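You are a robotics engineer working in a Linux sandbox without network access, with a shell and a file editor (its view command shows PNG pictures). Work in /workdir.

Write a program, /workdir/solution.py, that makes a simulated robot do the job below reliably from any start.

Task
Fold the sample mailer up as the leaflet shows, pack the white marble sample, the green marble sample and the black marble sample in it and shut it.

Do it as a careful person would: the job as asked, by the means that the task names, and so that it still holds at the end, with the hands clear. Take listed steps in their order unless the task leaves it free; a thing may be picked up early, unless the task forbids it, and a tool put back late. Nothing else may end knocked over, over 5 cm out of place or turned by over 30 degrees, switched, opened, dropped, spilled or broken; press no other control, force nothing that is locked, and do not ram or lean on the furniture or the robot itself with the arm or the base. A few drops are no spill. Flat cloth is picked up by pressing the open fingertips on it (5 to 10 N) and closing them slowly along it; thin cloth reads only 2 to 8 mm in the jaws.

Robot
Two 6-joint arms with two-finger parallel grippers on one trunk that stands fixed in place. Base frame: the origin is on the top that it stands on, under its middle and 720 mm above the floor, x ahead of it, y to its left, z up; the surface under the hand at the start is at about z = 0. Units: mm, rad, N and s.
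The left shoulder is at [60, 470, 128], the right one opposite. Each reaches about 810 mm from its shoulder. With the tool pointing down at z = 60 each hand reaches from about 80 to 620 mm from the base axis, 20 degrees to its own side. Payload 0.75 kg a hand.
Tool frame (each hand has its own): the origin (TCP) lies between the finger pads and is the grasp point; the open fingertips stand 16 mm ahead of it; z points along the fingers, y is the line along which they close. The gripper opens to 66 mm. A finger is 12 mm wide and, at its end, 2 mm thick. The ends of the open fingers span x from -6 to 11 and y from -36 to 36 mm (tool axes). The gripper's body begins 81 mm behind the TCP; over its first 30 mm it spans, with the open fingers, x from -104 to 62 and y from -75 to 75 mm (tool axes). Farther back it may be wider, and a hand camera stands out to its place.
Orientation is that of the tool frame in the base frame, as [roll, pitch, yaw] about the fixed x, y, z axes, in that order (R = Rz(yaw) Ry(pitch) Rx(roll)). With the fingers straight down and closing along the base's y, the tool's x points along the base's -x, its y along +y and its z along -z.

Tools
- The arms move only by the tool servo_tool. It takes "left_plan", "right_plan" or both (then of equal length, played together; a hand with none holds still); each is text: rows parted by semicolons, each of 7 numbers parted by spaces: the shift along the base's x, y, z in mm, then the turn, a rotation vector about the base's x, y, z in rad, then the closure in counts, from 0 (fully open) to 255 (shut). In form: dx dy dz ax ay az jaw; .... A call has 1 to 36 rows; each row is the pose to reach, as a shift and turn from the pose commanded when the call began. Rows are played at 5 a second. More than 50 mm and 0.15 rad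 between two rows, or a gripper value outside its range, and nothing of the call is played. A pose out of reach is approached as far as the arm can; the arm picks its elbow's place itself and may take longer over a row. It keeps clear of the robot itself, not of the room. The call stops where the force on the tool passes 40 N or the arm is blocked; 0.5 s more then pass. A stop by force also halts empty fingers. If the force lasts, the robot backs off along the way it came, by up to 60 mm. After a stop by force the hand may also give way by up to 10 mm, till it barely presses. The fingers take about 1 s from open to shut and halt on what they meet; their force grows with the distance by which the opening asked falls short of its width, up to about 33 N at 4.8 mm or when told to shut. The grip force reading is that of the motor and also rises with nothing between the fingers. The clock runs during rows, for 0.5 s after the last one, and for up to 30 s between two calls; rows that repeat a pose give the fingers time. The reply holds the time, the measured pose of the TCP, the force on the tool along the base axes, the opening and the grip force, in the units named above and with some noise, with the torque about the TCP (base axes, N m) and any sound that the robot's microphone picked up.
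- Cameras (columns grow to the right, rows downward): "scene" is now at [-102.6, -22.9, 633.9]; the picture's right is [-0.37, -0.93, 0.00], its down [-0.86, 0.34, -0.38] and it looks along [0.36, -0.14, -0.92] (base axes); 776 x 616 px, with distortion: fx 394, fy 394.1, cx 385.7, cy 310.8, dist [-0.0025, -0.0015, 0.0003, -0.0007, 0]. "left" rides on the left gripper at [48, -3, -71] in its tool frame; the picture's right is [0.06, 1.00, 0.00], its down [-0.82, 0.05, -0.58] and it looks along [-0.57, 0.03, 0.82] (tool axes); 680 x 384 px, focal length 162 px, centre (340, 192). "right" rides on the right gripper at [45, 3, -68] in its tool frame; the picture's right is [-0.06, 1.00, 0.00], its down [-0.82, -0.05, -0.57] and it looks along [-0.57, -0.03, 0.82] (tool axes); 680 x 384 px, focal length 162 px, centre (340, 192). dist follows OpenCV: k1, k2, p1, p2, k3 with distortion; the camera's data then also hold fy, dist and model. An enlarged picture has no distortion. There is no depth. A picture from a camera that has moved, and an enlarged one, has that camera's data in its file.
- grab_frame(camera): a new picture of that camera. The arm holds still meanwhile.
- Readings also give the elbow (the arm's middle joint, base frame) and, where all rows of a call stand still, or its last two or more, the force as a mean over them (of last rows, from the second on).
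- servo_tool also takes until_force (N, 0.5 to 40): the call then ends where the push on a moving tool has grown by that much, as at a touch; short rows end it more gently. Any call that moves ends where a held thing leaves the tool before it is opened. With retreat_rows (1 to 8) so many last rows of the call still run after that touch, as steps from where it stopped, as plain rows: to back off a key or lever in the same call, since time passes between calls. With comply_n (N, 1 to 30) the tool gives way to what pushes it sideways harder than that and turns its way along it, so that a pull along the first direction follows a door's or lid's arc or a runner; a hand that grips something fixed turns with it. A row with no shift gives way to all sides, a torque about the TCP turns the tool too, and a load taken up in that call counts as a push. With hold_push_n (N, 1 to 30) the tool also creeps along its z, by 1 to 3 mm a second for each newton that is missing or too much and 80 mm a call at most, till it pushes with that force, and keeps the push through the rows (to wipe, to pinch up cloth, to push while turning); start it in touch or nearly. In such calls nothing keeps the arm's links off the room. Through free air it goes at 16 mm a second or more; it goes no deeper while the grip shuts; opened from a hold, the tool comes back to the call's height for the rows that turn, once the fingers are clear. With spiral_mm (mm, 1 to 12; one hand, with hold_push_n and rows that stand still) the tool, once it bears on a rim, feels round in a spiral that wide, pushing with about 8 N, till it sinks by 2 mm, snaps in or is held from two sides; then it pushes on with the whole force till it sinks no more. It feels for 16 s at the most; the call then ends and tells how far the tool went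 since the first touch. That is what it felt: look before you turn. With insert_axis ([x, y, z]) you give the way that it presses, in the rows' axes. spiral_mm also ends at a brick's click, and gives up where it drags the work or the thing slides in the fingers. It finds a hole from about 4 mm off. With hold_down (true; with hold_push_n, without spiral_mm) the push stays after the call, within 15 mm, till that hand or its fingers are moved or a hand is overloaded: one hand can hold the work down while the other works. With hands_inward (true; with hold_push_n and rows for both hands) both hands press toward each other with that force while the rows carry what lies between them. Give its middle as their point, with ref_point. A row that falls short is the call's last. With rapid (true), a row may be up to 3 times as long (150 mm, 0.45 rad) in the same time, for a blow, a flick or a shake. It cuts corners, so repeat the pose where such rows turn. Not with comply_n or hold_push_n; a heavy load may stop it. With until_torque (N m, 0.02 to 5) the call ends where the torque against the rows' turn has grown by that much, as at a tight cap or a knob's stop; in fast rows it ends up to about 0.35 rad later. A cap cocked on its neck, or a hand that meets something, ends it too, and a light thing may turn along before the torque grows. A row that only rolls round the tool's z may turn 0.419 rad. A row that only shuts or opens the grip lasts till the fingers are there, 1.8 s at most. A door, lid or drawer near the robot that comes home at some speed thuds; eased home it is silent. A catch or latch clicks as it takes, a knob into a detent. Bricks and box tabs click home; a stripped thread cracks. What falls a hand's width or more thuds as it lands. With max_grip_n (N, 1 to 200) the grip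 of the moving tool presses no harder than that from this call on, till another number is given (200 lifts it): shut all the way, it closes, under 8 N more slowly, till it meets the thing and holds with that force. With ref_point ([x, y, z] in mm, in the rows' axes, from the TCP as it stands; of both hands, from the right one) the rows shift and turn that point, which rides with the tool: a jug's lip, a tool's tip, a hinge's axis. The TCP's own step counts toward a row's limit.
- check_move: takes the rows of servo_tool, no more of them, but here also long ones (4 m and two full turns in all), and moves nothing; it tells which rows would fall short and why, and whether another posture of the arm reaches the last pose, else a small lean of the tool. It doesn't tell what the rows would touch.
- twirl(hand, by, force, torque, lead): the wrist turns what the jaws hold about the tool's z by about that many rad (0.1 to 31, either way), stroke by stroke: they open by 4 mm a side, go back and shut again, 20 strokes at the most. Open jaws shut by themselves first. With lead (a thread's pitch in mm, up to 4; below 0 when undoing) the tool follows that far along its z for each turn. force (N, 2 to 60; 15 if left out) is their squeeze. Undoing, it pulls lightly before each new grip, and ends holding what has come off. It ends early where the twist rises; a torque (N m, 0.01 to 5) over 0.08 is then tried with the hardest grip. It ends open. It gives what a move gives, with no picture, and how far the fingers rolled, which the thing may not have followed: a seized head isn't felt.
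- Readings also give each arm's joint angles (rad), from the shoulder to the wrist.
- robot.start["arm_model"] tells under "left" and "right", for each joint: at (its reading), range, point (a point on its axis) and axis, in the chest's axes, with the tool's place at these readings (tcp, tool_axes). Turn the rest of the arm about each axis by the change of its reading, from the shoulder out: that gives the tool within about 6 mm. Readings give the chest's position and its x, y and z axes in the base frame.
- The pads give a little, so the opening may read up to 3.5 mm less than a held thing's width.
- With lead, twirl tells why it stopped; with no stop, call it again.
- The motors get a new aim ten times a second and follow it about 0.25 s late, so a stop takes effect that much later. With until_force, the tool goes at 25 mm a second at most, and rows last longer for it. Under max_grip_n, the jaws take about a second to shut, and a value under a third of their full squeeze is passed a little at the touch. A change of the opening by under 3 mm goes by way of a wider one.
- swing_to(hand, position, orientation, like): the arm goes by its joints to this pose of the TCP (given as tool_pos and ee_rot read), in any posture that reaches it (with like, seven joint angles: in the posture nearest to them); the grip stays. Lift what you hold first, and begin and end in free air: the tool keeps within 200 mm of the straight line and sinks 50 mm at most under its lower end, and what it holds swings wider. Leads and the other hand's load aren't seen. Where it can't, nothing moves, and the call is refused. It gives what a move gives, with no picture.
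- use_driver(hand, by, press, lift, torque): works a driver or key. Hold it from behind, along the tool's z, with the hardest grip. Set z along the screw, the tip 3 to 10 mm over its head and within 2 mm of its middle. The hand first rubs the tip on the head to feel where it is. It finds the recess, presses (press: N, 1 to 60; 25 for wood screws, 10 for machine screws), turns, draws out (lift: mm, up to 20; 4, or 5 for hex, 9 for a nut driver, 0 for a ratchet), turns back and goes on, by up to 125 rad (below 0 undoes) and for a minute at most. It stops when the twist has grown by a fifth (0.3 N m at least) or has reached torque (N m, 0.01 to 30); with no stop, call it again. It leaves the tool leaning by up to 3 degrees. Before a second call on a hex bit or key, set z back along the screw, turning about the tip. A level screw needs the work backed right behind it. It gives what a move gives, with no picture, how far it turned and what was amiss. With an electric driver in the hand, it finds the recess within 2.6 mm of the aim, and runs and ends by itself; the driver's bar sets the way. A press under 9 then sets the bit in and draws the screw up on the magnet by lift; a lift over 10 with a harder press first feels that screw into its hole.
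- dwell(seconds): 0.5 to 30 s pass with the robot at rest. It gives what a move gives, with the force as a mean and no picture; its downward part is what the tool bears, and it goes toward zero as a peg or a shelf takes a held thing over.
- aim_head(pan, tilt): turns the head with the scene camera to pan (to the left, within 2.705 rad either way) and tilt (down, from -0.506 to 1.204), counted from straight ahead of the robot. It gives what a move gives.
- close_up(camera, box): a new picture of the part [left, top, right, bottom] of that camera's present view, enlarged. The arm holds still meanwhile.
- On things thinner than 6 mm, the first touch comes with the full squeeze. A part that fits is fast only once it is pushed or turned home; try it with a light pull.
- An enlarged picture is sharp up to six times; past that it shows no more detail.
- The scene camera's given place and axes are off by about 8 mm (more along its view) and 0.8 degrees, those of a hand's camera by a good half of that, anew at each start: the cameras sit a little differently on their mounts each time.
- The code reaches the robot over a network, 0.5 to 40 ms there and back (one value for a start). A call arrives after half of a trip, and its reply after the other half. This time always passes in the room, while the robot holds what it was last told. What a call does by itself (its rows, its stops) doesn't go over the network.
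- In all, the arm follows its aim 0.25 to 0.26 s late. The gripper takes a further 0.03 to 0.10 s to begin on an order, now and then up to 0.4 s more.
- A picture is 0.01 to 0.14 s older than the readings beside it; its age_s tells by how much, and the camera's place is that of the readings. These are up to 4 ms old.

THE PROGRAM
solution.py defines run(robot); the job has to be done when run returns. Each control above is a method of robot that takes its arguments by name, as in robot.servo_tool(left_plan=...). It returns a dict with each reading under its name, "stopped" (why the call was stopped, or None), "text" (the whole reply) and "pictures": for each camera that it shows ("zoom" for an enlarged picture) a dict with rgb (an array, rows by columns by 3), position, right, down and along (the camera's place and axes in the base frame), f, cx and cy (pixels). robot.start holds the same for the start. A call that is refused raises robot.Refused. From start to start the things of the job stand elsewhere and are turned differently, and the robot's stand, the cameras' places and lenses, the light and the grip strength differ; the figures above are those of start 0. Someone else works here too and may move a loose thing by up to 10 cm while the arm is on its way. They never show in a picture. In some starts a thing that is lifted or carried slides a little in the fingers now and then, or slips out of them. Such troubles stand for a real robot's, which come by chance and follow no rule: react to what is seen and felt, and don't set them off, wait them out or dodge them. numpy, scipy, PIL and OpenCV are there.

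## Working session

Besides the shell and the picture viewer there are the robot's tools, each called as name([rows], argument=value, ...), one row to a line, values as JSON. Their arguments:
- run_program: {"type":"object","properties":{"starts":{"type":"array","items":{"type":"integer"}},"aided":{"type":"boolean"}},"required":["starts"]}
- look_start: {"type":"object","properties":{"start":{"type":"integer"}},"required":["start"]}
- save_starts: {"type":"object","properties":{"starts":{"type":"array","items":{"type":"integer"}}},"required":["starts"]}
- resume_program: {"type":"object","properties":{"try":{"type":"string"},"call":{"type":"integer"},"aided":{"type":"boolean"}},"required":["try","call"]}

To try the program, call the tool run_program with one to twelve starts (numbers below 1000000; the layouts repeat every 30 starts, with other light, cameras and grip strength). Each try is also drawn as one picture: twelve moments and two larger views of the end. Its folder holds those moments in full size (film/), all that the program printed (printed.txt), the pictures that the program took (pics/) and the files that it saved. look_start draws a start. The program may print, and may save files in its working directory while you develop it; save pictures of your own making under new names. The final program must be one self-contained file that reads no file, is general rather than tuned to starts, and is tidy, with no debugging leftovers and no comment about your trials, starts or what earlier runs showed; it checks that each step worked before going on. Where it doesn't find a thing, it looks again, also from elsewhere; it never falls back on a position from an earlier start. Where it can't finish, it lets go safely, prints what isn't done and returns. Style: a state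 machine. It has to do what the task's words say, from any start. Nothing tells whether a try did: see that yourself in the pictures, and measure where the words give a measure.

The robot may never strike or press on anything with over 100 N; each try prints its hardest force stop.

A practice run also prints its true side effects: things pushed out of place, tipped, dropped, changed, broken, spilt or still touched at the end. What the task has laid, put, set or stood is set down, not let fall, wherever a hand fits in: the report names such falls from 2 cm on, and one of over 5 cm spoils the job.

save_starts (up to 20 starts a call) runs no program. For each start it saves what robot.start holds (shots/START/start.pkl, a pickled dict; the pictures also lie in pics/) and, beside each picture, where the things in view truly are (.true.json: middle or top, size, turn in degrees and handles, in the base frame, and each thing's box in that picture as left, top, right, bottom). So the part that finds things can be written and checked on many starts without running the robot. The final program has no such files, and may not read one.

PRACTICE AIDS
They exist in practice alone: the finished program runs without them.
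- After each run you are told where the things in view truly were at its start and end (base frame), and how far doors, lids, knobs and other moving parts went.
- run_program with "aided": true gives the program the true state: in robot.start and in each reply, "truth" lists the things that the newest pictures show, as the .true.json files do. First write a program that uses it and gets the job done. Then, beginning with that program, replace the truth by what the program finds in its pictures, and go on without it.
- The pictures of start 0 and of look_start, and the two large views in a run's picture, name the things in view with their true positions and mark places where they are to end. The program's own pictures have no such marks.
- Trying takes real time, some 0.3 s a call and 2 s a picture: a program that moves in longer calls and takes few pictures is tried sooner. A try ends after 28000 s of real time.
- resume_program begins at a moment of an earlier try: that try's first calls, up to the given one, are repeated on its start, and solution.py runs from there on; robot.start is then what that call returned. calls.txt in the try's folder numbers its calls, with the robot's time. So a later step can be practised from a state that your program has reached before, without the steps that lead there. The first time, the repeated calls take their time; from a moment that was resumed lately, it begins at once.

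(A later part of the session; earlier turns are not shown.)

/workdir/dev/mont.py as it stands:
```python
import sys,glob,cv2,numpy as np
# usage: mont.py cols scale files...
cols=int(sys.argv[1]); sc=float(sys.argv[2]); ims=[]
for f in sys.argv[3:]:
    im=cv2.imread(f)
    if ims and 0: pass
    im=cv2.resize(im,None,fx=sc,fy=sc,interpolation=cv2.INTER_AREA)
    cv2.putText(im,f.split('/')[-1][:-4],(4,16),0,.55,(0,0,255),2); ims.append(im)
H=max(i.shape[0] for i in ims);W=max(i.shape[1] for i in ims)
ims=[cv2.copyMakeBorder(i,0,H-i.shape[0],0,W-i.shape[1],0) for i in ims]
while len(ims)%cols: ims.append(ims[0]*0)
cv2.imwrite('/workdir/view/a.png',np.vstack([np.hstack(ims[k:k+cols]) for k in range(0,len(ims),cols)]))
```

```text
truly, at the start (base frame, mm): sample mailer middle [61.0, -285.0, 2.0], turned -73.0 degrees; marble sample middle [266.0, -11.0, 8.0], turned -158.0 degrees; sample mailer inside top [65.0, -284.0, 3.0], turned -73.0 degrees; marble sample middle [419.0, 94.0, 8.0], turned -171.0 degrees; marble sample middle [157.0, 151.0, 8.0], turned 11.0 degrees; tumbler barrel middle [415.0, 425.0, 50.0], turned -90.0 degrees; sample mailer right lid wing middle [253.0, -328.0, 2.0], turned to 0.0 degrees (shut 90.0, open 0.0); sample mailer right back ear middle [175.0, -364.0, 2.0], turned to 0.0 degrees (shut 90.0, open 0.0); thumb nut middle [395.0, 315.0, 8.0], turned 90.0 degrees; sample mailer lid middle [223.0, -234.0, 2.0], turned to -0.0 degrees (shut 90.0, open 0.0); sample mailer tuck flap middle [300.0, -210.0, 2.0], turned to -0.0 degrees (shut 90.0, open 0.0); leaflet middle [521.0, -255.0, 133.0], turned -69.0 degrees; barrel lid middle [295.0, 315.0, 13.0], turned -90.0 degrees; bearing block middle [240.0, 585.0, 14.0], turned -93.0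 degrees; sample mailer back wall middle [143.0, -259.0, 2.0], turned to -0.0 degrees (shut 90.0, open 0.0); tumbler frame middle [365.0, 663.0, 48.0], turned -90.0 degrees
truly, at the end (base frame, mm): sample mailer middle [201.0, -6.0, 2.0], turned -88.0 degrees; sample mailer inside top [205.0, -6.0, 3.0], turned -88.0 degrees; barrel lid middle [295.0, 315.0, 13.0], turned -90.0 degrees; tumbler barrel middle [415.0, 425.0, 50.0], turned -90.0 degrees; bearing block middle [240.0, 585.0, 14.0], turned -93.0 degrees; thumb nut middle [395.0, 315.0, 8.0], turned 90.0 degrees; bearing block middle [240.0, 645.0, 14.0], turned -80.0 degrees; leaflet middle [528.0, -253.0, 133.0], turned -70.0 degrees; sample mailer left wall top middle [198.0, 79.0, 60.0], turned to 81.4 degrees (shut 90.0, open 0.0); bearing block middle [240.0, 705.0, 14.0], turned -98.0 degrees; sample mailer left outer wall middle [198.0, 83.0, 31.0], turned to 89.6 degrees (shut 90.0, open 0.0); tumbler frame middle [365.0, 663.0, 48.0], turned -90.0 degrees; sample mailer left inner wall middle [198.0, 75.0, 32.0], turned to 97.8 degrees (shut 90.0, open 0.0); sample mailer left front ear middle [166.0, 78.0, 30.0], turned to 89.5 degrees (shut 90.0, open 0.0); sample mailer left lid wing middle [202.0, 67.0, 36.0], turned to 100.4 degrees (shut 90.0, open 0.0); sample mailer right wall top middle [204.0, -91.0, 60.0], turned to 82.0 degrees (shut 90.0, open 0.0)
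truly, parts that move: sample mailer right lid wing turns from 90 (shut) to 0 (open) degrees: 0 at the start, -1.7 to 166.1 on the way, 98.7 at the end; sample mailer right back ear turns from 90 (shut) to 0 (open) degrees: 0 at the start, -21.8 to 127.5 on the way, 89.5 at the end; sample mailer lid turns from 90 (shut) to 0 (open) degrees: -0 at the start, -0.4 to 94.1 on the way, 94 at the end; sample mailer tuck flap turns from 90 (shut) to 0 (open) degrees: -0 at the start, -6.2 to 112.2 on the way, 85.2 at the end; sample mailer back wall turns from 90 (shut) to 0 (open) degrees: -0 at the start, -0.1 to 145.9 on the way, 88.4 at the end; sample mailer right inner wall turns from 90 (shut) to 0 (open) degrees: 0 at the start, -0.1 to 109.6 on the way, 97.2 at the end; sample mailer right outer wall turns from 90 (shut) to 0 (open) degrees: -0 at the start, -1.8 to 90 on the way, 89.6 at the end; sample mailer right wall top turns from 90 (shut) to 0 (open) degrees: 0 at the start, -0.2 to 98.2 on the way, 82 at the end
The mailer is folded, packed and shut.

start 230: the program ran to its end; ended at 1313 s after 771 calls; force stops 0; side effects: none; picture: runs/083_start230/film.png
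truly, at the start (base frame, mm): sample mailer middle [69.0, -249.0, 2.0], turned -60.0 degrees; marble sample middle [228.0, 51.0, 8.0], turned 114.0 degrees; sample mailer inside top [72.0, -247.0, 3.0], turned -60.0 degrees; marble sample middle [354.0, -76.0, 8.0], turned -54.0 degrees; marble sample middle [344.0, 34.0, 8.0], turned 149.0 degrees; tumbler barrel middle [415.0, 425.0, 50.0], turned -90.0 degrees; sample mailer right back ear middle [196.0, -303.0, 2.0], turned to 0.0 degrees (shut 90.0, open 0.0); thumb nut middle [395.0, 315.0, 8.0], turned 90.0 degrees; sample mailer right lid wing middle [266.0, -250.0, 2.0], turned to 0.0 degrees (shut 90.0, open 0.0); sample mailer right inner wall middle [159.0, -407.0, 2.0], turned to 0.0 degrees (shut 90.0, open 0.0); sample mailer right wall top middle [143.0, -379.0, 2.0], turned to 0.0 degrees (shut 90.0, open 0.0); barrel lid middle [295.0, 315.0, 13.0], turned -90.0 degrees; bearing block middle [240.0, 585.0, 14.0], turned -93.0 degrees; sample mailer right outer wall middle [127.0, -351.0, 2.0], turned to -0.0 degrees (shut 90.0, open 0.0); tumbler frame middle [365.0, 663.0, 48.0], turned -90.0 degrees; leaflet middle [628.0, 640.0, 133.0], turned -90.0 degrees
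truly, at the end (base frame, mm): sample mailer middle [218.0, 6.0, 2.0], turned -87.0 degrees; sample mailer inside top [222.0, 6.0, 3.0], turned -87.0 degrees; barrel lid middle [295.0, 315.0, 13.0], turned -90.0 degrees; tumbler barrel middle [415.0, 425.0, 50.0], turned -90.0 degrees; bearing block middle [240.0, 585.0, 14.0], turned -93.0 degrees; thumb nut middle [395.0, 315.0, 8.0], turned 90.0 degrees; bearing block middle [240.0, 645.0, 14.0], turned -80.0 degrees; sample mailer left wall top middle [213.0, 91.0, 60.0], turned to 80.0 degrees (shut 90.0, open 0.0); sample mailer left outer wall middle [213.0, 94.0, 31.0], turned to 89.6 degrees (shut 90.0, open 0.0); leaflet middle [561.0, -257.0, 133.0], turned -83.0 degrees; sample mailer left inner wall middle [213.0, 87.0, 32.0], turned to 99.1 degrees (shut 90.0, open 0.0); bearing block middle [240.0, 705.0, 14.0], turned -98.0 degrees; sample mailer left lid wing middle [217.0, 79.0, 36.0], turned to 100.9 degrees (shut 90.0, open 0.0); tumbler frame middle [365.0, 663.0, 48.0], turned -90.0 degrees; sample mailer right wall top middle [222.0, -80.0, 60.0], turned to 82.4 degrees (shut 90.0, open 0.0); sample mailer right outer wall middle [222.0, -83.0, 31.0], turned to 89.6 degrees (shut 90.0, open 0.0)
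truly, parts that move: sample mailer right back ear turns from 90 (shut) to 0 (open) degrees: 0 at the start, -24.5 to 131.3 on the way, 89.5 at the end; sample mailer right lid wing turns from 90 (shut) to 0 (open) degrees: 0 at the start, -2.5 to 166.3 on the way, 99.4 at the end; sample mailer right inner wall turns from 90 (shut) to 0 (open) degrees: 0 at the start, 0 to 110.5 on the way, 96.8 at the end; sample mailer right wall top turns from 90 (shut) to 0 (open) degrees: 0 at the start, -0.2 to 98.2 on the way, 82.4 at the end; sample mailer right outer wall turns from 90 (shut) to 0 (open) degrees: -0 at the start, -0.2 to 90.3 on the way, 89.6 at the end; sample mailer lid turns from 90 (shut) to 0 (open) degrees: -0 at the start, -0.1 to 93.5 on the way, 93.5 at the end; sample mailer right front ear turns from 90 (shut) to 0 (open) degrees: -0 at the start, -42.9 to 136.4 on the way, 89.5 at the end; sample mailer back wall turns from 90 (shut) to 0 (open) degrees: -0 at the start, -0 to 146.9 on the way, 88.9 at the end
The mailer is folded, packed and shut.

start 232: the program ran to its end; ended at 1374 s after 800 calls; force stops 0; side effects: none; picture: runs/083_start232/film.png
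truly, at the start (base frame, mm): sample mailer middle [35.0, -254.0, 2.0], turned -93.0 degrees; marble sample middle [123.0, 72.0, 8.0], turned -92.0 degrees; sample mailer inside top [39.0, -254.0, 3.0], turned -93.0 degrees; marble sample middle [320.0, -77.0, 8.0], turned -84.0 degrees; marble sample middle [233.0, 36.0, 8.0], turned -48.0 degrees; tumbler barrel middle [415.0, 425.0, 50.0], turned -90.0 degrees; thumb nut middle [395.0, 315.0, 8.0], turned 90.0 degrees; barrel lid middle [295.0, 315.0, 13.0], turned -90.0 degrees; tumbler frame middle [365.0, 663.0, 48.0], turned -90.0 degrees; leaflet middle [629.0, 640.0, 133.0], turned -90.0 degrees; sample mailer right lid wing middle [199.0, -362.0, 2.0], turned to 0.0 degrees (shut 90.0, open 0.0); sample mailer tuck flap middle [284.0, -268.0, 2.0], turned to -0.0 degrees (shut 90.0, open 0.0); sample mailer lid middle [204.0, -264.0, 2.0], turned to -0.0 degrees (shut 90.0, open 0.0); sample mailer right back ear middle [113.0, -369.0, 2.0], turned to 0.0 degrees (shut 90.0, open 0.0); sample mailer back wall middle [120.0, -259.0, 2.0], turned to -0.0 degrees (shut 90.0, open 0.0); sample mailer left lid wing middle [210.0, -166.0, 2.0], turned to 0.0 degrees (shut 90.0, open 0.0)
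truly, at the end (base frame, mm): sample mailer middle [199.0, -3.0, 2.0], turned -91.0 degrees; sample mailer inside top [203.0, -3.0, 3.0], turned -91.0 degrees; barrel lid middle [295.0, 315.0, 13.0], turned -90.0 degrees; tumbler barrel middle [415.0, 425.0, 50.0], turned -90.0 degrees; bearing block middle [240.0, 585.0, 14.0], turned -93.0 degrees; thumb nut middle [395.0, 315.0, 8.0], turned 90.0 degrees; bearing block middle [240.0, 645.0, 14.0], turned -80.0 degrees; sample mailer left lid wing middle [203.0, 93.0, 69.0], turned to -26.6 degrees (shut 90.0, open 0.0); sample mailer left wall top middle [201.0, 83.0, 59.0], turned to 94.9 degrees (shut 90.0, open 0.0); sample mailer left outer wall middle [201.0, 86.0, 31.0], turned to 89.5 degrees (shut 90.0, open 0.0); bearing block middle [240.0, 705.0, 14.0], turned -98.0 degrees; sample mailer left inner wall middle [201.0, 79.0, 30.0], turned to 85.2 degrees (shut 90.0, open 0.0); tumbler frame middle [365.0, 663.0, 48.0], turned -90.0 degrees; sample mailer right wall top middle [197.0, -88.0, 60.0], turned to 83.1 degrees (shut 90.0, open 0.0); sample mailer right outer wall middle [196.0, -91.0, 31.0], turned to 89.5 degrees (shut 90.0, open 0.0); sample mailer right inner wall middle [197.0, -84.0, 32.0], turned to 96.1 degrees (shut 90.0, open 0.0)
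truly, parts that move: sample mailer right lid wing turns from 90 (shut) to 0 (open) degrees: 0 at the start, -1.5 to 168 on the way, 99.5 at the end; sample mailer tuck flap turns from 90 (shut) to 0 (open) degrees: -0 at the start, -7.8 to 116.3 on the way, 88.4 at the end; sample mailer lid turns from 90 (shut) to 0 (open) degrees: -0 at the start, -0.7 to 91.5 on the way, 90.8 at the end; sample mailer right back ear turns from 90 (shut) to 0 (open) degrees: 0 at the start, -17.8 to 123 on the way, 89.5 at the end; sample mailer back wall turns from 90 (shut) to 0 (open) degrees: -0 at the start, -0 to 144.3 on the way, 89 at the end; sample mailer left lid wing turns from 90 (shut) to 0 (open) degrees: 0 at the start, -26.6 to 57.9 on the way, -26.6 at the end; sample mailer right wall top turns from 90 (shut) to 0 (open) degrees: 0 at the start, -0.2 to 97.8 on the way, 83.1 at the end; sample mailer right outer wall turns from 90 (shut) to 0 (open) degrees: -0 at the start, -0.2 to 90 on the way, 89.5 at the end
Not done: shutting the lid (a wing is outside the mailer).
```

```bash
cd /workdir; cmp solution.py solution_083.py.bak && echo same; grep -n -E "close_up|grab_frame|aim_head|swing|dwell" runs/083_start232/calls.txt | cut -d: -f2 | awk '{printf "%s %s %s; ", $1,$2,substr($4,1,5)}' | tail -c 2200; echo; ls runs/083_start232/pics | grep png | tail -60 | tr '\n' ' '
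```

```text
same
_; 13 18.9 close; 14 20.4 close; 16 27.1 grab_; 18 28.4 grab_; 37 56.5 close; 39 62.0 grab_; 41 63.6 grab_; 61 88.1 close; 63 94.6 grab_; 65 96.0 grab_; 88 127.2 close; 89 128.6 close; 107 151.4 close; 129 178.0 close; 130 178.7 close; 131 179.5 close; 133 184.3 grab_; 135 187.9 grab_; 137 190.7 grab_; 139 193.1 grab_; 141 196.6 grab_; 143 199.2 grab_; 145 204.2 grab_; 147 209.6 grab_; 149 213.2 grab_; 152 221.3 grab_; 154 225.0 grab_; 156 227.7 grab_; 158 230.1 grab_; 160 233.7 grab_; 162 236.1 grab_; 164 241.1 grab_; 166 246.5 grab_; 168 250.1 grab_; 170 253.7 grab_; 171 253.7 close; 172 255.2 close; 187 273.0 close; 188 273.8 close; 210 314.1 close; 236 357.2 close; 249 384.4 dwell; 254 395.0 close; 255 395.9 close; 288 449.9 dwell; 296 463.5 close; 310 490.1 dwell; 316 503.0 close; 317 503.8 close; 335 526.5 close; 351 545.6 close; 352 546.5 close; 371 583.9 dwell; 374 588.5 grab_; 381 607.2 dwell; 386 620.9 close; 404 657.9 dwell; 407 662.5 grab_; 412 679.8 dwell; 417 693.6 close; 418 694.4 close; 433 722.9 dwell; 438 734.2 close; 447 751.3 close; 449 754.2 close; 483 820.2 close; 491 838.3 close; 502 864.1 dwell; 528 916.2 close; 529 916.9 close; 530 917.5 close; 531 917.5 close; 533 923.2 grab_; 535 924.5 grab_; 552 951.0 swing; 553 951.0 close; 554 951.5 close; 555 951.5 close; 557 957.7 grab_; 559 959.0 grab_; 579 981.7 close; 580 982.3 close; 581 982.3 close; 583 988.0 grab_; 585 989.3 grab_; 609 1022.9 close; 610 1023.4 close; 611 1023.5 close; 613 1029.1 grab_; 615 1030.5 grab_; 644 1071.5 close; 645 1072.1 close; 646 1072.1 close; 648 1077.7 grab_; 650 1079.0 grab_; 676 1114.0 close; 677 1114.6 close; 678 1114.6 close; 689 1143.2 close; 690 1143.8 close; 691 1143.8 close; 692 1143.9 close; 711 1180.9 close; 712 1181.6 close; 752 1275.2 close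; 753 1275.2 close; 757 1290.3 dwell; 761 1297.7 close; 762 1297.8 close; 765 1303.7 grab_; 767 1308.8 close; 768 1308.8 close; 771 1314.7 grab_; 773 1319.8 close; 774 1319.8 close; 777 1325.8 grab_; 779 1330.9 close; 780 1330.9 close; 782 1336.1 grab_; 784 1341.2 close; 785 1341.2 close; 788 1347.3 grab_; 790 1352.4 close; 791 1352.4 close; 793 1357.7 grab_; 795 1362.8 close; 796 1362.8 close; 799 1368.7 grab_; 
533_zoom.png 541_zoom.png 580_zoom.png 581_zoom.png 582_zoom.png 583_zoom.png 585_left.png 587_left.png 606_zoom.png 607_zoom.png 608_zoom.png 610_left.png 612_left.png 632_zoom.png 633_zoom.png 634_zoom.png 636_left.png 638_left.png 663_zoom.png 664_zoom.png 665_zoom.png 667_left.png 669_left.png 699_zoom.png 700_zoom.png 701_zoom.png 703_left.png 705_left.png 732_zoom.png 733_zoom.png 734_zoom.png 745_zoom.png 746_zoom.png 747_zoom.png 748_zoom.png 768_zoom.png 769_zoom.png 810_zoom.png 811_zoom.png 819_zoom.png 820_zoom.png 824_left.png 826_zoom.png 827_zoom.png 830_left.png 832_zoom.png 833_zoom.png 836_left.png 838_zoom.png 839_zoom.png 841_left.png 843_zoom.png 844_zoom.png 847_left.png 849_zoom.png 850_zoom.png 852_left.png 854_zoom.png 855_zoom.png 858_left.png 
```

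View /workdir/runs/083_start232/film.png

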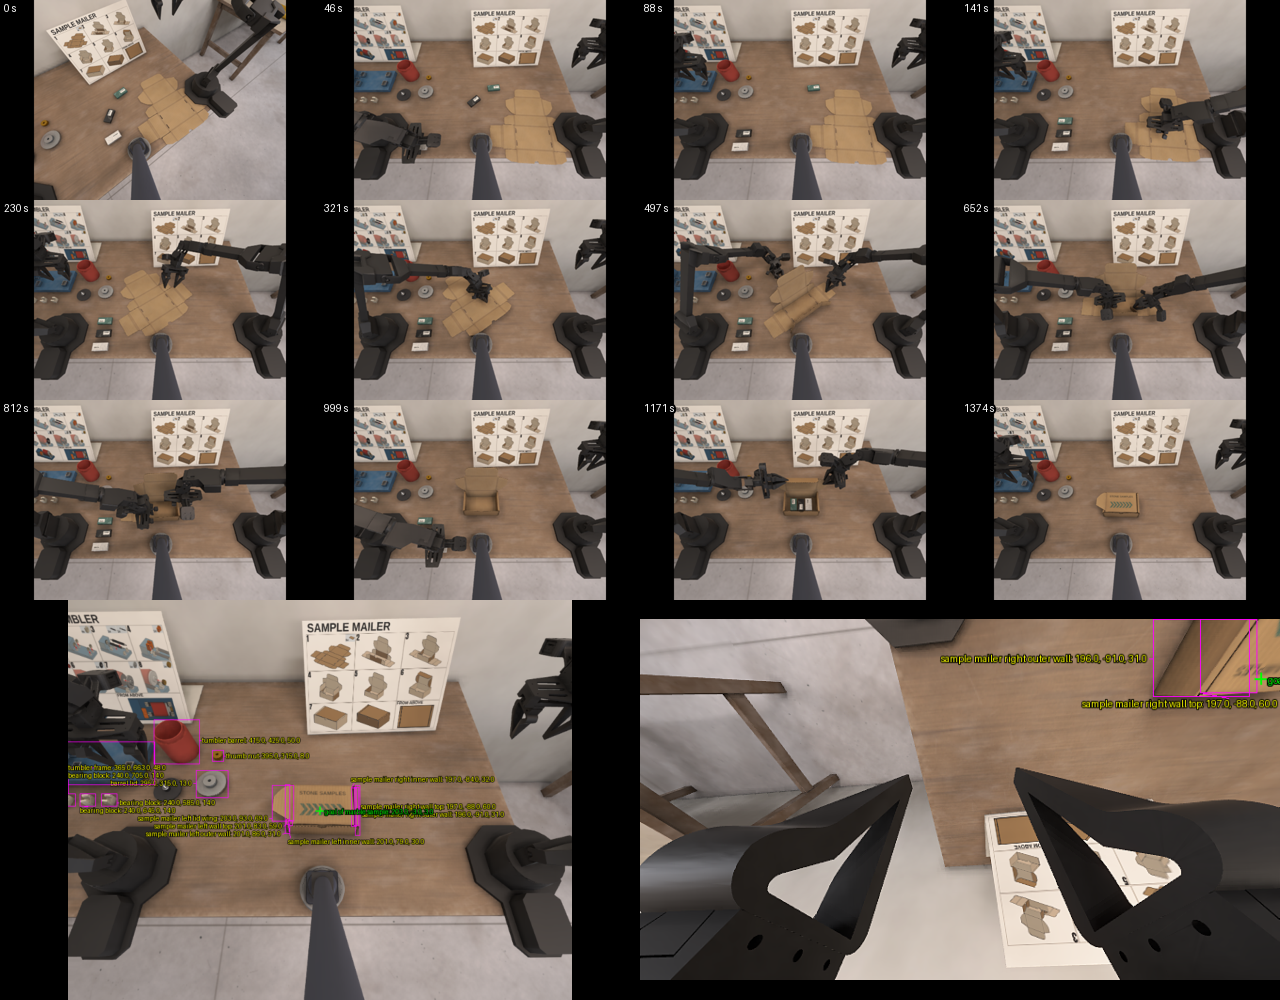

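save_starts(starts=[232,207,227,204])

```text
shots/232: start.pkl, pics/000_scene.true.json, pics/000_right.true.json, pics/000_left.true.json
shots/207: start.pkl, pics/000_scene.true.json, pics/000_right.true.json, pics/000_left.true.json
shots/227: start.pkl, pics/000_scene.true.json, pics/000_right.true.json, pics/000_left.true.json
shots/204: start.pkl, pics/000_scene.true.json, pics/000_right.true.json, pics/000_left.true.json
```

```bash
cd /workdir/dev; timeout 280 python3 replay.py ../runs/083_start232 >/dev/null 2>&1; tail -48 ../runs/083_start232/log.txt | cut -c1-170; sed -n '712,762p' ../runs/083_start232/calls.txt | awk '{printf "%s %s %s; ", $1,$2,substr($4,1,5)}'; cd ..; P=runs/083_start232/pics; python3 dev/mont.py 2 1 $P/748_zoom.png $P/769_zoom.png $P/811_zoom.png $P/820_zoom.png
```

```text
#690 t0   grey 0
#691 t0   grey 0
#691 t0 STATE tuck_flap cpu 48
#692 t0   look (215.1 0.6 0.3) bare 0 l=-0 t=1 lw=-1 rw=1
#692 t0 STATE tuck_flap cpu 49
#711 t0   look (214.5 0.3 0.0) bare 0 l=-6 t=99 lw=-3 rw=-1
#711 t0 STATE lid cpu 49
#712 t0   look (213.7 0.4 0.0) bare 0 l=-7 t=98 lw=-5 rw=-2
#752 t0   grey 0
#753 t0   look (207.1 1.9 -0.7) bare 0 lw=92 rw=89
#754 t0 !! press_lid:1940<lid:1866 
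#754 t0 STATE lid cpu 51
#761 t0   grey 2005
#762 t0   look (205.7 0.4 -1.1) bare 0 l=86 t=103 lw=-13 rw=95
#765 t0   look (206.8 -2.8 -0.5) bare 0 l=90 t=102
#765 t0 FAILED lid:1855 a wing is outside the mailer
#765 t0 STATE lid cpu 52
#767 t0   grey 1976
#768 t0   look (205.4 0.6 -0.7) bare 0 l=89 t=104 lw=-25 rw=95
#771 t0   look (207.3 -2.3 -0.5) bare 0 l=89 t=103
#771 t0 FAILED lid:1855 a wing is outside the mailer
#771 t0 STATE lid cpu 53
#773 t0   grey 1980
#774 t0   look (205.4 0.7 -0.9) bare 0 l=89 t=102 lw=-26 rw=93
#777 t0   look (206.6 -2.7 -0.4) bare 0 l=89 t=105
#777 t0 FAILED lid:1855 a wing is outside the mailer
#777 t0 STATE lid cpu 54
#779 t0   grey 1982
#780 t0   look (205.5 0.8 -0.8) bare 0 l=89 t=105 lw=-25 rw=93
#782 t0   look (206.9 -3.2 -1.1) bare 0 l=90 t=105
#782 t0 FAILED lid:1855 a wing is outside the mailer
#782 t0 STATE lid cpu 56
#784 t0   grey 1962
#785 t0   look (205.6 0.7 -1.0) bare 0 l=89 t=105 lw=-25 rw=93
#788 t0   look (206.8 -2.8 -1.0) bare 0 l=86 t=103
#788 t0 FAILED lid:1855 a wing is outside the mailer
#788 t0 STATE lid cpu 57
#790 t0   grey 1978
#791 t0   look (205.4 0.7 -0.9) bare 0 l=89 t=102 lw=-25 rw=92
#793 t0   look (206.9 -2.4 -1.0) bare 0 l=91 t=104
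#793 t0 FAILED lid:1855 a wing is outside the mailer
#793 t0 STATE lid cpu 58
#795 t0   grey 1975
#796 t0   look (205.4 0.8 -0.8) bare 0 l=89 t=104 lw=-25 rw=93
#799 t0   look (207.4 -2.6 -0.5) bare 0 l=86 t=106
#799 t0 FAILED lid:1855 a wing is outside the mailer
#799 t0 END cpu 59
#799 t0 []
712 1181.6 close; 713 1186.7 servo; 714 1187.4 servo; 715 1188.1 servo; 716 1189.6 servo; 717 1191.8 servo; 718 1196.3 servo; 719 1197.0 servo; 720 1197.7 servo; 721 1198.4 servo; 722 1200.0 servo; 723 1201.5 servo; 724 1204.4 servo; 725 1209.7 servo; 726 1215.1 servo; 727 1216.4 servo; 728 1217.3 servo; 729 1223.0 servo; 730 1223.8 servo; 731 1224.5 servo; 732 1225.2 servo; 733 1228.1 servo; 734 1230.5 servo; 735 1232.4 servo; 736 1233.8 servo; 737 1240.2 servo; 738 1243.1 servo; 739 1245.0 servo; 740 1247.3 servo; 741 1249.2 servo; 742 1255.4 servo; 743 1256.7 servo; 744 1257.4 servo; 745 1258.1 servo; 746 1259.0 servo; 747 1262.0 servo; 748 1264.3 servo; 749 1266.2 servo; 750 1271.0 servo; 751 1275.2 servo; 752 1275.2 close; 753 1275.2 close; 754 1278.4 servo; 755 1280.1 servo; 756 1281.8 servo; 757 1290.3 dwell; 758 1292.1 servo; 759 1293.2 servo; 760 1297.7 servo; 761 1297.7 close; 762 1297.8 close; 
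```

View /workdir/view/a.png

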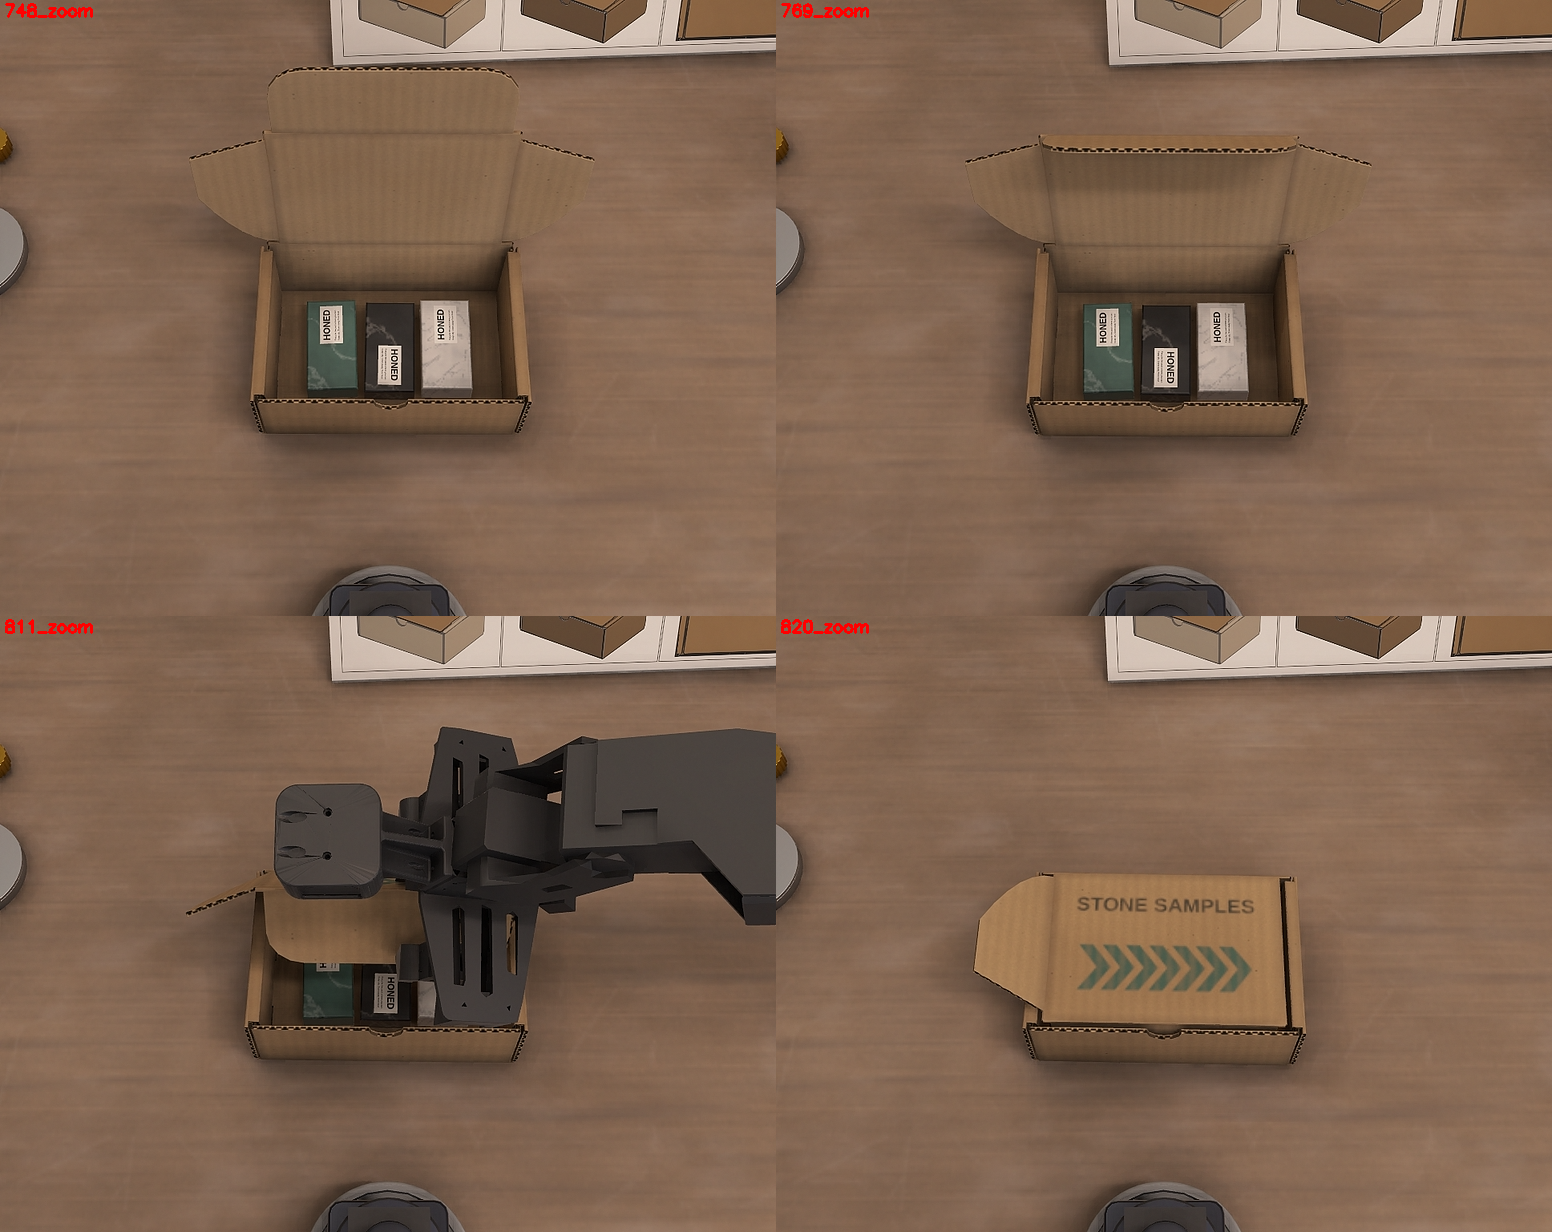

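```bash
cd /workdir; cat > /tmp/c.py <<'E'
import glob
for d in sorted(glob.glob('runs/083_*')):
    L=[l.split() for l in open(d+'/calls.txt')]
    t=[float(l[1]) for l in L]; k=[l[3] for l in L]
    dw=[i for i,x in enumerate(k) if x=='dwell'][-1]
    cl=[i for i in range(dw) if k[i]=='close_up']
    a=[i for i,j in zip(cl,cl[1:]) if j-i>20][-1]
    print(d[-3:],' '.join('%.1f'%(t[i]-t[i-1]) if k[i]=='servo_tool' else k[i][0] for i in range(a+1,dw)))
E
python3 /tmp/c.py; ls runs/083_start232/film; sed -n '/^def wing_pose/,/^def tuck_crease/p' src/f_moves.py; cat src/b_shape.py | sed -n 1,114p
```

```text
203 5.1 0.7 0.8 1.5 1.9 4.5 1.5 1.5 3.1 5.3 5.3 1.4 0.9 5.7 0.7 0.7 0.8 2.9 1.9 1.3 0.9 5.8 2.9 1.9 2.3 2.0 6.1 1.3 0.8 2.5 2.4 1.9 4.7 4.3 c c 3.7 1.7 1.7
204 5.2 0.7 1.6 2.1 4.5 0.7 0.7 0.7 1.6 1.5 2.9 5.4 5.3 1.3 0.9 5.8 0.8 2.9 2.4 1.3 0.9 5.8 0.7 0.7 0.8 2.9 2.0 2.3 1.9 6.2 1.3 2.5 2.3 1.9 4.8 4.2 c c 3.0 1.3 1.7 1.7
205 5.0 0.7 0.8 0.8 1.5 2.1 4.6 0.7 0.7 0.7 1.5 1.6 2.9 5.3 5.4 1.3 0.9 5.8 0.7 0.7 0.8 2.9 2.4 1.9 0.9 5.7 0.7 0.8 0.7 2.9 2.0 2.3 1.9 6.4 1.3 0.7 0.7 0.8 3.0 2.3 1.9 4.8 4.4 c c 3.1 1.7 1.7
206 5.2 0.8 0.7 1.6 2.1 4.6 0.7 0.7 1.6 1.5 3.1 5.3 5.4 1.3 1.0 5.7 0.8 0.7 3.0 2.6 1.4 1.0 5.8 0.7 0.7 3.0 2.5 2.8 2.6 6.1 1.4 0.7 0.8 2.5 2.3 2.0 4.8 4.2 c c 4.1 1.8 1.7
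207 5.2 0.8 0.7 1.5 2.1 4.6 0.7 1.5 1.5 2.9 5.4 5.3 1.3 1.0 5.7 0.7 2.9 2.4 1.4 0.9 5.7 0.7 0.7 2.9 2.0 2.3 1.9 6.2 1.3 0.7 2.5 2.3 2.0 4.7 4.3 c c 3.6 1.7 1.7
209 5.2 0.7 0.7 1.5 2.4 4.5 0.7 0.8 1.5 1.5 2.9 5.4 5.4 1.3 0.9 5.8 0.7 0.7 2.9 2.5 1.3 0.9 5.7 0.7 0.8 0.8 2.9 2.4 2.9 2.4 6.2 1.3 0.7 0.7 0.7 2.5 2.4 1.9 4.7 4.5 c c 3.1 1.7 1.8
214 4.9 0.8 0.7 1.5 2.4 4.5 0.7 0.8 0.7 1.5 1.6 3.0 5.4 5.4 1.3 0.9 5.8 2.9 2.0 1.3 1.0 5.8 0.7 0.7 3.0 2.4 2.3 2.0 6.1 1.4 0.7 0.7 0.7 2.6 2.3 1.9 4.8 4.2 c c 3.6 1.8 1.7
219 5.2 0.7 1.5 2.1 4.6 0.7 0.7 1.5 1.5 3.0 5.3 5.4 1.3 0.9 5.7 3.0 2.4 1.3 0.9 5.8 0.7 2.9 2.5 2.3 1.9 6.1 1.4 0.7 2.5 2.3 1.9 4.8 4.4 c c 4.0 1.7 1.8
225 5.1 1.5 1.9 4.6 1.5 2.2 2.9 5.4 5.4 1.3 1.0 5.7 0.8 0.7 0.8 2.9 2.0 1.3 1.1 5.7 0.8 0.7 3.0 2.6 2.9 1.9 6.2 1.4 0.8 0.8 0.7 2.5 2.4 1.9 4.6 4.3 c c 3.7 1.7 1.8
227 5.0 1.5 2.3 4.6 0.7 0.7 0.7 1.6 2.1 2.9 5.4 5.3 1.4 0.9 5.7 2.9 2.5 1.3 0.9 5.8 0.7 0.7 0.8 2.9 2.0 2.3 1.9 6.2 1.3 0.8 0.7 2.6 2.3 1.9 4.7 4.3 c c 3.2 1.7 1.7
230 5.2 0.8 0.7 0.7 1.5 2.2 4.5 0.7 0.8 0.7 1.5 2.1 3.0 5.3 5.5 1.3 0.9 5.8 0.7 0.7 0.8 2.9 1.9 1.3 1.0 5.7 0.7 0.8 2.9 1.9 2.4 1.9 6.1 1.4 0.7 0.7 0.9 2.6 2.3 1.9 4.8 4.2 c c 3.2 0.7 1.7 1.8
232 5.1 0.7 0.7 1.5 2.2 4.5 0.7 0.7 0.7 1.6 1.5 2.9 5.3 5.4 1.3 0.9 5.7 0.8 0.7 0.7 2.9 2.4 1.9 1.4 6.4 2.9 1.9 2.3 1.9 6.2 1.3 0.7 0.7 0.9 3.0 2.3 1.9 4.8 4.2 c c 3.2 1.7 1.7
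00_0s.png
01_46s.png
02_88s.png
03_141s.png
04_230s.png
05_321s.png
06_497s.png
07_652s.png
08_812s.png
09_999s.png
10_1171s.png
11_1374s.png
def wing_pose(hand, angle, gap):
    """The fingers on both faces of a wing of the upright lid."""
    return Pose(beside(hand, LID_AT - 27 * sin(angle), WING_V + 27 * cos(angle), 122),
                from_side(hand, 30, -90, angle - 90), gap)


def fork_pose(hand, u, v, gap):
    """The fingers on both faces of the upright lid, from its side."""
    return Pose(beside(hand, u, v, 118), from_side(hand, 60, 90), gap)


def tuck_crease(v, lid):


# ---------------------------------------------------------------- the mailer's shape

CARD = 3.
WALL_U, WALL_V, LID_U, TUCK_U = 56.6, 88.3, 114.6, 224.2
EAR_V, WING_V, TOP_V, INNER_V, EDGE_V, FRONT_U = 85., 77., 146.3, 153.3, 210.5, -114.8
EAR = [(112.3, 85.8), (110.4, 113.4), (96.7, 138.4), (63.5, 138.4), (59.6, 134.3), (59.6, 85.8)]
WING = [(217.3, 77.8), (200.3, 126.6), (163.7, 126.6), (148, 117), (138, 109.5), (129, 101.5), (122.5, 93),
        (118.5, 85), (117, 77.8)]
TUCK = [(275.3, 50.5), (273.5, 58.8), (268.8, 66), (261, 71), (252.5, 72.7), (TUCK_U, 72.7)]
INNER = [(53.5, INNER_V), (50.3, EDGE_V), (40.7, EDGE_V), (39, 213.3), (20.5, 213.3), (18.8, EDGE_V)]
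FRONT = [(FRONT_U, 85.8), (FRONT_U, 10.8), (-109.5, 9.3), (-105.6, 5.4)]


def mirror_u(points):
    return [(-u, v) for u, v in points[::-1]]


def mirror_v(points):
    return [(u, -v) for u, v in points[::-1]]


def both_v(points):
    return points + mirror_v(points)


SIDE_FLAP = [(WALL_U, WALL_V), (58, 95), (58, 147.8), (53.8, 147.8)] + INNER
OUTLINE = np.array(both_v(TUCK + [(TUCK_U, 77.8)] + WING + [(LID_U, 77.8), (LID_U, 85.8)] + EAR + SIDE_FLAP
                          + mirror_u(SIDE_FLAP) + mirror_u(EAR) + FRONT))
SLOTS = [np.array([(a, c), (a, d), (b, d), (b, c)]) for a, b in ((17.8, 41.7), (-41.7, -17.8))
         for c, d in ((80, 84.7), (-84.7, -80))]


def rim(polygon, spacing, shortest=9., outward=1):
    """Points along a polygon's sides, with the sides' outward normals."""
    polygon = np.asarray(polygon, float)
    following = np.roll(polygon, -1, 0)
    sense = outward * np.sign(np.sum(polygon[:, 0] * following[:, 1] - polygon[:, 1] * following[:, 0]))
    points, normals = [], []
    for a, b in zip(polygon, following):
        length = norm(b - a)
        if length >= shortest:
            along, count = (b - a) / length, max(1, int((length - 3) / spacing))
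            points += [a + along * (1.5 + (k + .5) / count * (length - 3)) for k in range(count)]
            normals += [sense * vec(along[1], -along[0])] * count
    return np.array(points), np.array(normals)


def flat_edges():
    """Points and normals of the edges at which the flat blank shows against the table."""
    points, normals = rim(OUTLINE, 4)
    seen = (np.abs(np.abs(points[:, 0]) - 58.8) > 2) | (np.abs(points[:, 1]) > 140)
    parts = [(points[seen], normals[seen])] + [rim(slot, 4, 4, -1) for slot in SLOTS]
    points, normals = (np.vstack(part) for part in zip(*parts))
    return np.c_[points, np.full(len(points), CARD)], np.c_[normals, np.zeros(len(points))]


FLAT_EDGES = flat_edges()


def panel_table():
    """For each panel: its parent, a point of its crease, the way it points when flat, and its outline."""
    panels = {
        'base': (None, (0, 0), (1, 0), both_v([(WALL_U, WALL_V), (-WALL_U, WALL_V)])),
        'front': ('base', (-WALL_U, 0), (-1, 0), both_v([(-WALL_U, 85.8), (FRONT_U, 85.8)])),
        'back': ('base', (WALL_U, 0), (1, 0), both_v([(LID_U, 85.8), (WALL_U, 85.8)])),
        'lid': ('back', (LID_U, 0), (1, 0), both_v([(TUCK_U, 77.8), (LID_U, 77.8)])),
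        'tuck': ('lid', (TUCK_U, 0), (1, 0), both_v(TUCK))}
    for hand, side in SIDE.items():
        for name, parent, crease, outline in (
                ('front ear', 'front', EAR_V, mirror_u(EAR)), ('back ear', 'back', EAR_V, EAR),
                ('wing', 'lid', WING_V, WING),
                ('outer', 'base', WALL_V, [(58, WALL_V), (58, TOP_V), (-58, TOP_V), (-58, WALL_V)]),
                ('top', hand + ' outer', TOP_V, [(54, TOP_V), (54, INNER_V), (-54, INNER_V), (-54, TOP_V)]),
                ('inner', hand + ' top', INNER_V, INNER[:2] + mirror_u(INNER[:2]))):
            panels[hand + ' ' + name] = parent, (0, side * crease), (0, side), [(u, side * v) for u, v in outline]
    return panels


def slab(outline, height):
    return np.array([(u, v, z) for u, v in outline for z in (0, height)], float)


def block(low_u, high_u, low_v, high_v, height=0):
    return slab([(low_u, low_v), (low_u, high_v), (high_u, high_v), (high_u, low_v)], height)


PANELS = panel_table()
SLABS = {name: slab(panel[3], CARD) for name, panel in PANELS.items()}
SAMPLE = block(-35, 35, -17.5, 17.5, 16)
SAMPLE_RIM = slab(rim(SAMPLE[::2, :2], 4)[0], 0)[::2]


class Mailer:
    """The mailer's place and the angles of its creases."""

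    def __init__(self, frame, angles=None):
        self.frame, self.angles = frame, dict(angles or dict.fromkeys(list(PANELS)[1:], 0.))

    def solids(self):
        """The corners of each panel in the table's frame."""
        placed = {'base': (self.frame.axes, self.frame.origin)}
        for name, angle in self.angles.items():
            parent, crease, way, _ = PANELS[name]
            axes, offset = placed[parent]
            step, pivot = turn(np.radians(angle) * vec(way[1], -way[0], 0)), vec(*crease, CARD / 2)
            placed[name] = axes @ step, axes @ (pivot - step @ pivot) + offset
        return [SLABS[name] @ axes.T + offset for name, (axes, offset) in placed.items()]

    def changed(self, names, step):
        """The mailer moved by the step's first three values, with the named creases turned by the others."""
        turned = {name: self.angles[name] + change for name, change in zip(names, step[3:])}
        return Mailer(self.frame.moved(step[:3]), {**self.angles, **turned})
```

```bash
cd /workdir; grep -h " fold_wings:[0-9]*<" runs/0[5-8]*/trace.txt | grep -v "grip_wing\|fold_wing_flat\|free_" | grep -o " g[0-9.]*" | sort | uniq -c | sort -k2 | tr '\n' ';'; echo; grep "wing\|free_lid\|lower" runs/082_start200/trace.txt | cut -c1-200 | tail -42; grep -n "STATE pack\|FAILED\|samples" runs/083_start232/log.txt | sed -n '10,26p' | cut -c1-170
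```

```text
      4  g1.5;     10  g1.6;     21  g1.7;     28  g1.8;     39  g1.9;     28  g2.0;     13  g2.1;     10  g2.2;      3  g2.3;      4  g2.6;      8  g34.0;
#695 t1148 grip_wing:1807<tuck_flap:1838 | r [  71.  -104.   121.7] e[ 0.3 -0.1  1. ] F[-0. -0.  2.] g44.3
#696 t1151 grip_wing:1808<tuck_flap:1838 | r [  58.4 -104.   122. ] e[ 2.5 -1.   0.9] F[3. 2. 0.] g1.9
#707 t1173 free_wing:1813<tuck_flap:1841 | r [  58.4 -104.   122. ] e[-1.2 -0.6 -1.9] F[-2. -1.  0.] g23.9
#708 t1174 free_wing:1814<tuck_flap:1841 | r [  57.7 -134.   174. ] e[-1.3 -0.7 -1.3] F[-0. -0. -2.] g23.9
#712 t1185 grip_wing:1806<fold_wings:1879<lid:1864 | r [  76.  -129.   163.9] e[ 0.4  0.6 -0. ] F[0. 1. 1.] g44.1
#713 t1186 grip_wing:1807<fold_wings:1879<lid:1864 | r [  68.9 -104.   121.2] e[0.9 0.2 0.6] F[ 0. -0.  1.] g44.1
#714 t1189 grip_wing:1808<fold_wings:1879<lid:1864 | r [  60.1 -104.   122. ] e[ 2.1 -0.7  1. ] F[4. 3. 0.] g1.9
#715 t1193 grip_wing:1806<fold_wings:1879<lid:1864 | l [ 63.2 128.8 165.3] e[ 0.   0.2 -0.3] F[-0.  1.  2.] g44.8
#716 t1195 grip_wing:1807<fold_wings:1879<lid:1864 | l [ 61.2 103.9 122. ] e[ 0.9  0.7 -0.8] F[ 0. -1.  1.] g44.8
#717 t1196 grip_wing:1808<fold_wings:1879<lid:1864 | l [ 61.2 103.9 122. ] e[ 0.1 -0.6 -0.7] F[-1.  2.  0.] g1.7
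#718 t1199 fold_wings:1883<lid:1864 | l [ 36.9  92.5 122. ] e[-0.5 -0.7 -0.6] F[-1.  2. -1.] g1.7 | r [ 36.9 -92.5 122. ] e[ 2.  -0.9  0.8] F[-1. -3.  2.] g1.9
#719 t1205 fold_wings:1885<lid:1864 | r [ 36.9 -92.5 122. ] e[ 1.5 -0.4  1.1] F[2. 2. 1.] g1.9
#720 t1210 fold_wings:1885<lid:1864 | l [ 36.9  92.5 122. ] e[-1.  -1.1 -0.5] F[ 1. -3.  1.] g1.7
#721 t1211 free_wing:1813<fold_wings:1887<lid:1864 | r [ 36.9 -92.5 122. ] e[-0.  -0.7 -0.4] F[-0.  1.  1.] g24.1
#722 t1212 free_wing:1814<fold_wings:1887<lid:1864 | r [  12.3 -109.7  174. ] e[ 1.4 -0.9  2. ] F[ 0.  0. -1.] g24.1
#723 t1218 fold_wing_flat:1893<fold_wings:1888<lid:1864 | r [  50. -135.  118.] e[ 0.  -0.5 -0.3] F[0. 1. 2.] g40.2
#724 t1221 fold_wing_flat:1894<fold_wings:1888<lid:1864 | r [ 50. -45. 118.] e[-0.4 -0.1 -1.9] F[-3. -4. -0.] g40.5
#725 t1223 fold_wing_flat:1895<fold_wings:1888<lid:1864 | r [ 53. -45. 118.] e[ 0.1 -0.1 -1.2] F[-2. -1. -1.] g12.0
#726 t1224 free_wing:1813<fold_wings:1887<lid:1864 | l [ 36.9  92.5 122. ] e[ 1.4  0.2 -1. ] F[-1.  3. -0.] g24.3
#727 t1225 free_wing:1814<fold_wings:1887<lid:1864 | l [ 12.3 109.7 174. ] e[ 1.3  0.  -0.2] F[-0. -0. -2.] g24.3
#728 t1231 fold_wing_flat:1893<fold_wings:1888<lid:1864 | l [ 50. 135. 118.] e[ 1.2 -0.6 -1.2] F[ 1. -0.  1.] g40.2
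#729 t1232 fold_wing_flat:1893<fold_wings:1888<lid:1864 | l [ 50. 135. 118.] e[-0.3 -0.2 -1.6] F[ 1. -2.  0.] g40.2
#730 t1232 fold_wing_flat:1893<fold_wings:1888<lid:1864 | l [ 50. 135. 118.] e[-1.1 -0.9  1.1] F[-0. -0. -2.] g40.2
#731 t1233 fold_wing_flat:1893<fold_wings:1888<lid:1864 | l [ 50. 135. 118.] e[ 1.3  0.5 -0.4] F[ 2. -1.  0.] g40.2
#732 t1236 fold_wing_flat:1894<fold_wings:1888<lid:1864 | l [ 50.  45. 118.] e[-0.3 -0.6 -1.3] F[-1.  3.  0.] g40.4
#733 t1239 fold_wing_flat:1895<fold_wings:1888<lid:1864 | l [ 53.  45. 118.] e[ 1.   0.4 -0.8] F[-2.  3.  0.] g14.7
#734 t1241 free_lid:1900<fold_wings:1889<lid:1864 | r [ 48. -66. 118.] e[-0.8 -0.3 -0. ] F[1. 2. 0.] g44.2
#735 t1243 free_lid:1901<fold_wings:1889<lid:1864 | r [  48. -135.  118.] e[0.  1.4 0.9] F[3. 2. 1.] g44.2
#736 t1249 lower_lid:1915<lid:1865 | r [ 56.2 -23.9 215. ] e[-0.5 -1.8 -2. ] F[-3. -4. -1.] g38.6
#737 t1250 lower_lid:1915<lid:1865 | r [ 57.3  -8.  200.9] e[-1.3 -0.3  5.5] F[3. 3. 1.] g38.6
#738 t1251 lower_lid:1915<lid:1865 | r [ 57.3  -8.  200.9] e[ 1.3 -0.4 -6.7] F[-1. -2.  1.] g38.6
#739 t1252 lower_lid:1915<lid:1865 | r [ 57.3  -8.  200.9] e[-1.4 -0.2  1.5] F[-0. -0. -2.] g38.6
#740 t1253 lower_lid:1915<lid:1865 | r [ 57.3  -8.  200.9] e[-0.1  1.   2.4] F[3. 3. 1.] g38.6
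#741 t1255 follow:1909<lower_lid:1916<lid:1865 | r [ 41.9  -8.  158.5] e[2.  0.1 8.5] F[3. 3. 4.] g42.5
#742 t1258 free_lid:1900<lower_lid:1917<lid:1865 | l [ 48.  66. 118.] e[-2.4 -2.5  0.6] F[ 1. -1. -2.] g43.9
#743 t1259 free_lid:1901<lower_lid:1917<lid:1865 | l [ 48. 135. 118.] e[-1.  -2.1  0.3] F[ 1. -1. -1.] g43.8
#744 t1264 lower_lid:1925<lid:1865 | l [ 36.6 400.8 200. ] e[-1.   1.6  0.3] F[-0.  0. -2.] g43.8
#745 t1268 follow:1909<lower_lid:1926<lid:1865 | r [-17.8  -8.  105. ] e[-4.6  5.   5.1] F[-2. -1.  5.] g45.2
#746 t1268 marble_between:1752<check_lowered:1949<lower_lid:1927<lid:1865 close_up
#747 t1268 look:1294<check_lowered:1952<lower_lid:1927<lid:1865 close_up
#748 t1272 follow:1909<lower_lid:1928<lid:1865 | r [-26.5  -8.   70.3] e[-3.1  4.3  4.2] F[-0.  1.  4.] g45.0
#749 t1274 lower_lid:1934<lid:1865 | r [-39.3  -8.   78. ] e[5.4 1.7 5.5] F[ 0. -4.  3.] g66.0
16:#39 t0   samples green 0.95 (307.3 -94.0 94.1) black 0.91 (225.6 23.4 129.5) black 0.72 (202.3 -62.2 62.0) black 0.71 (319.8 38.9 157.3)
17:#41 t0   samples green 0.94 (309.3 -94.8 94.0) black 0.89 (226.3 23.0 129.6) black 0.68 (305.0 37.5 154.5) black 0.65 (202.3 -50.2 106.9)
19:#61 t0   samples green 0.95 (312.2 -88.3 96.1) black 0.93 (47.5 265.4 92.1) white 0.93 (-14.4 268.9 91.2) black 0.76 (262.1 404.5 -4.2) white 0.59 (493.9 -2.2 91.3) wh
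20:#63 t0   samples green 0.93 (310.6 -86.4 93.3) black 0.80 (227.8 -33.0 118.9) black 0.76 (378.0 -24.2 25.1)
21:#65 t0   samples green 0.94 (312.1 -87.2 93.6) black 0.82 (371.5 -44.3 72.9) black 0.80 (237.6 -46.9 116.1)
23:#88 t0   samples green 0.96 (110.1 271.1 91.4) black 0.95 (47.8 265.8 91.7) white 0.93 (-14.2 268.8 91.4) black 0.76 (261.5 404.4 -6.0) white 0.60 (494.1 -1.9 91.7) wh
41:#171 t0   samples green 0.97 (121.8 287.2 91.0) black 0.94 (58.6 281.6 92.3) white 0.93 (-3.6 285.0 91.3) white 0.60 (508.6 12.5 89.3) white 0.56 (571.6 -243.7 166.9)
95:#528 t0 STATE pack cpu 35
98:#531 t0   samples green 0.97 (121.8 287.2 91.0) black 0.94 (58.7 281.4 92.8) white 0.92 (-4.0 285.3 90.6) white 0.61 (509.5 12.5 90.9) white 0.56 (571.6 -243.7 166.9)
99:#533 t0   samples white 0.90 (-2.4 285.3 91.9) black 0.76 (57.5 282.0 93.5) black 0.63 (-66.5 244.3 91.0) white 0.56 (-67.4 331.0 90.4)
100:#535 t0   samples white 0.81 (-1.6 285.3 91.6) black 0.64 (56.1 282.2 89.6) black 0.62 (-62.3 247.4 88.7)
101:#535 t0 STATE pack cpu 37
104:#555 t0   samples green 0.97 (121.7 287.2 91.0) black 0.94 (58.9 281.3 92.7) white 0.93 (57.8 192.7 63.0) white 0.58 (509.6 12.3 91.2) white 0.55 (572.9 -243.8 167.3)
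105:#557 t0   samples white 0.93 (59.4 193.4 64.0) black 0.75 (110.9 105.5 136.3) black 0.72 (60.6 282.0 92.8) black 0.66 (-35.4 172.7 39.7)
106:#559 t0   samples white 0.92 (59.4 193.2 62.9) white 0.92 (59.6 193.7 63.5) black 0.67 (60.4 281.6 93.4) black 0.67 (-20.4 186.2 40.5) black 0.61 (102.9 126.4 89.2)
107:#559 t0 STATE pack cpu 40
110:#581 t0   samples green 0.97 (121.7 287.0 90.9) black 0.94 (58.8 281.5 93.0) white 0.94 (-12.1 264.6 90.2) white 0.60 (509.3 12.3 90.9)
```

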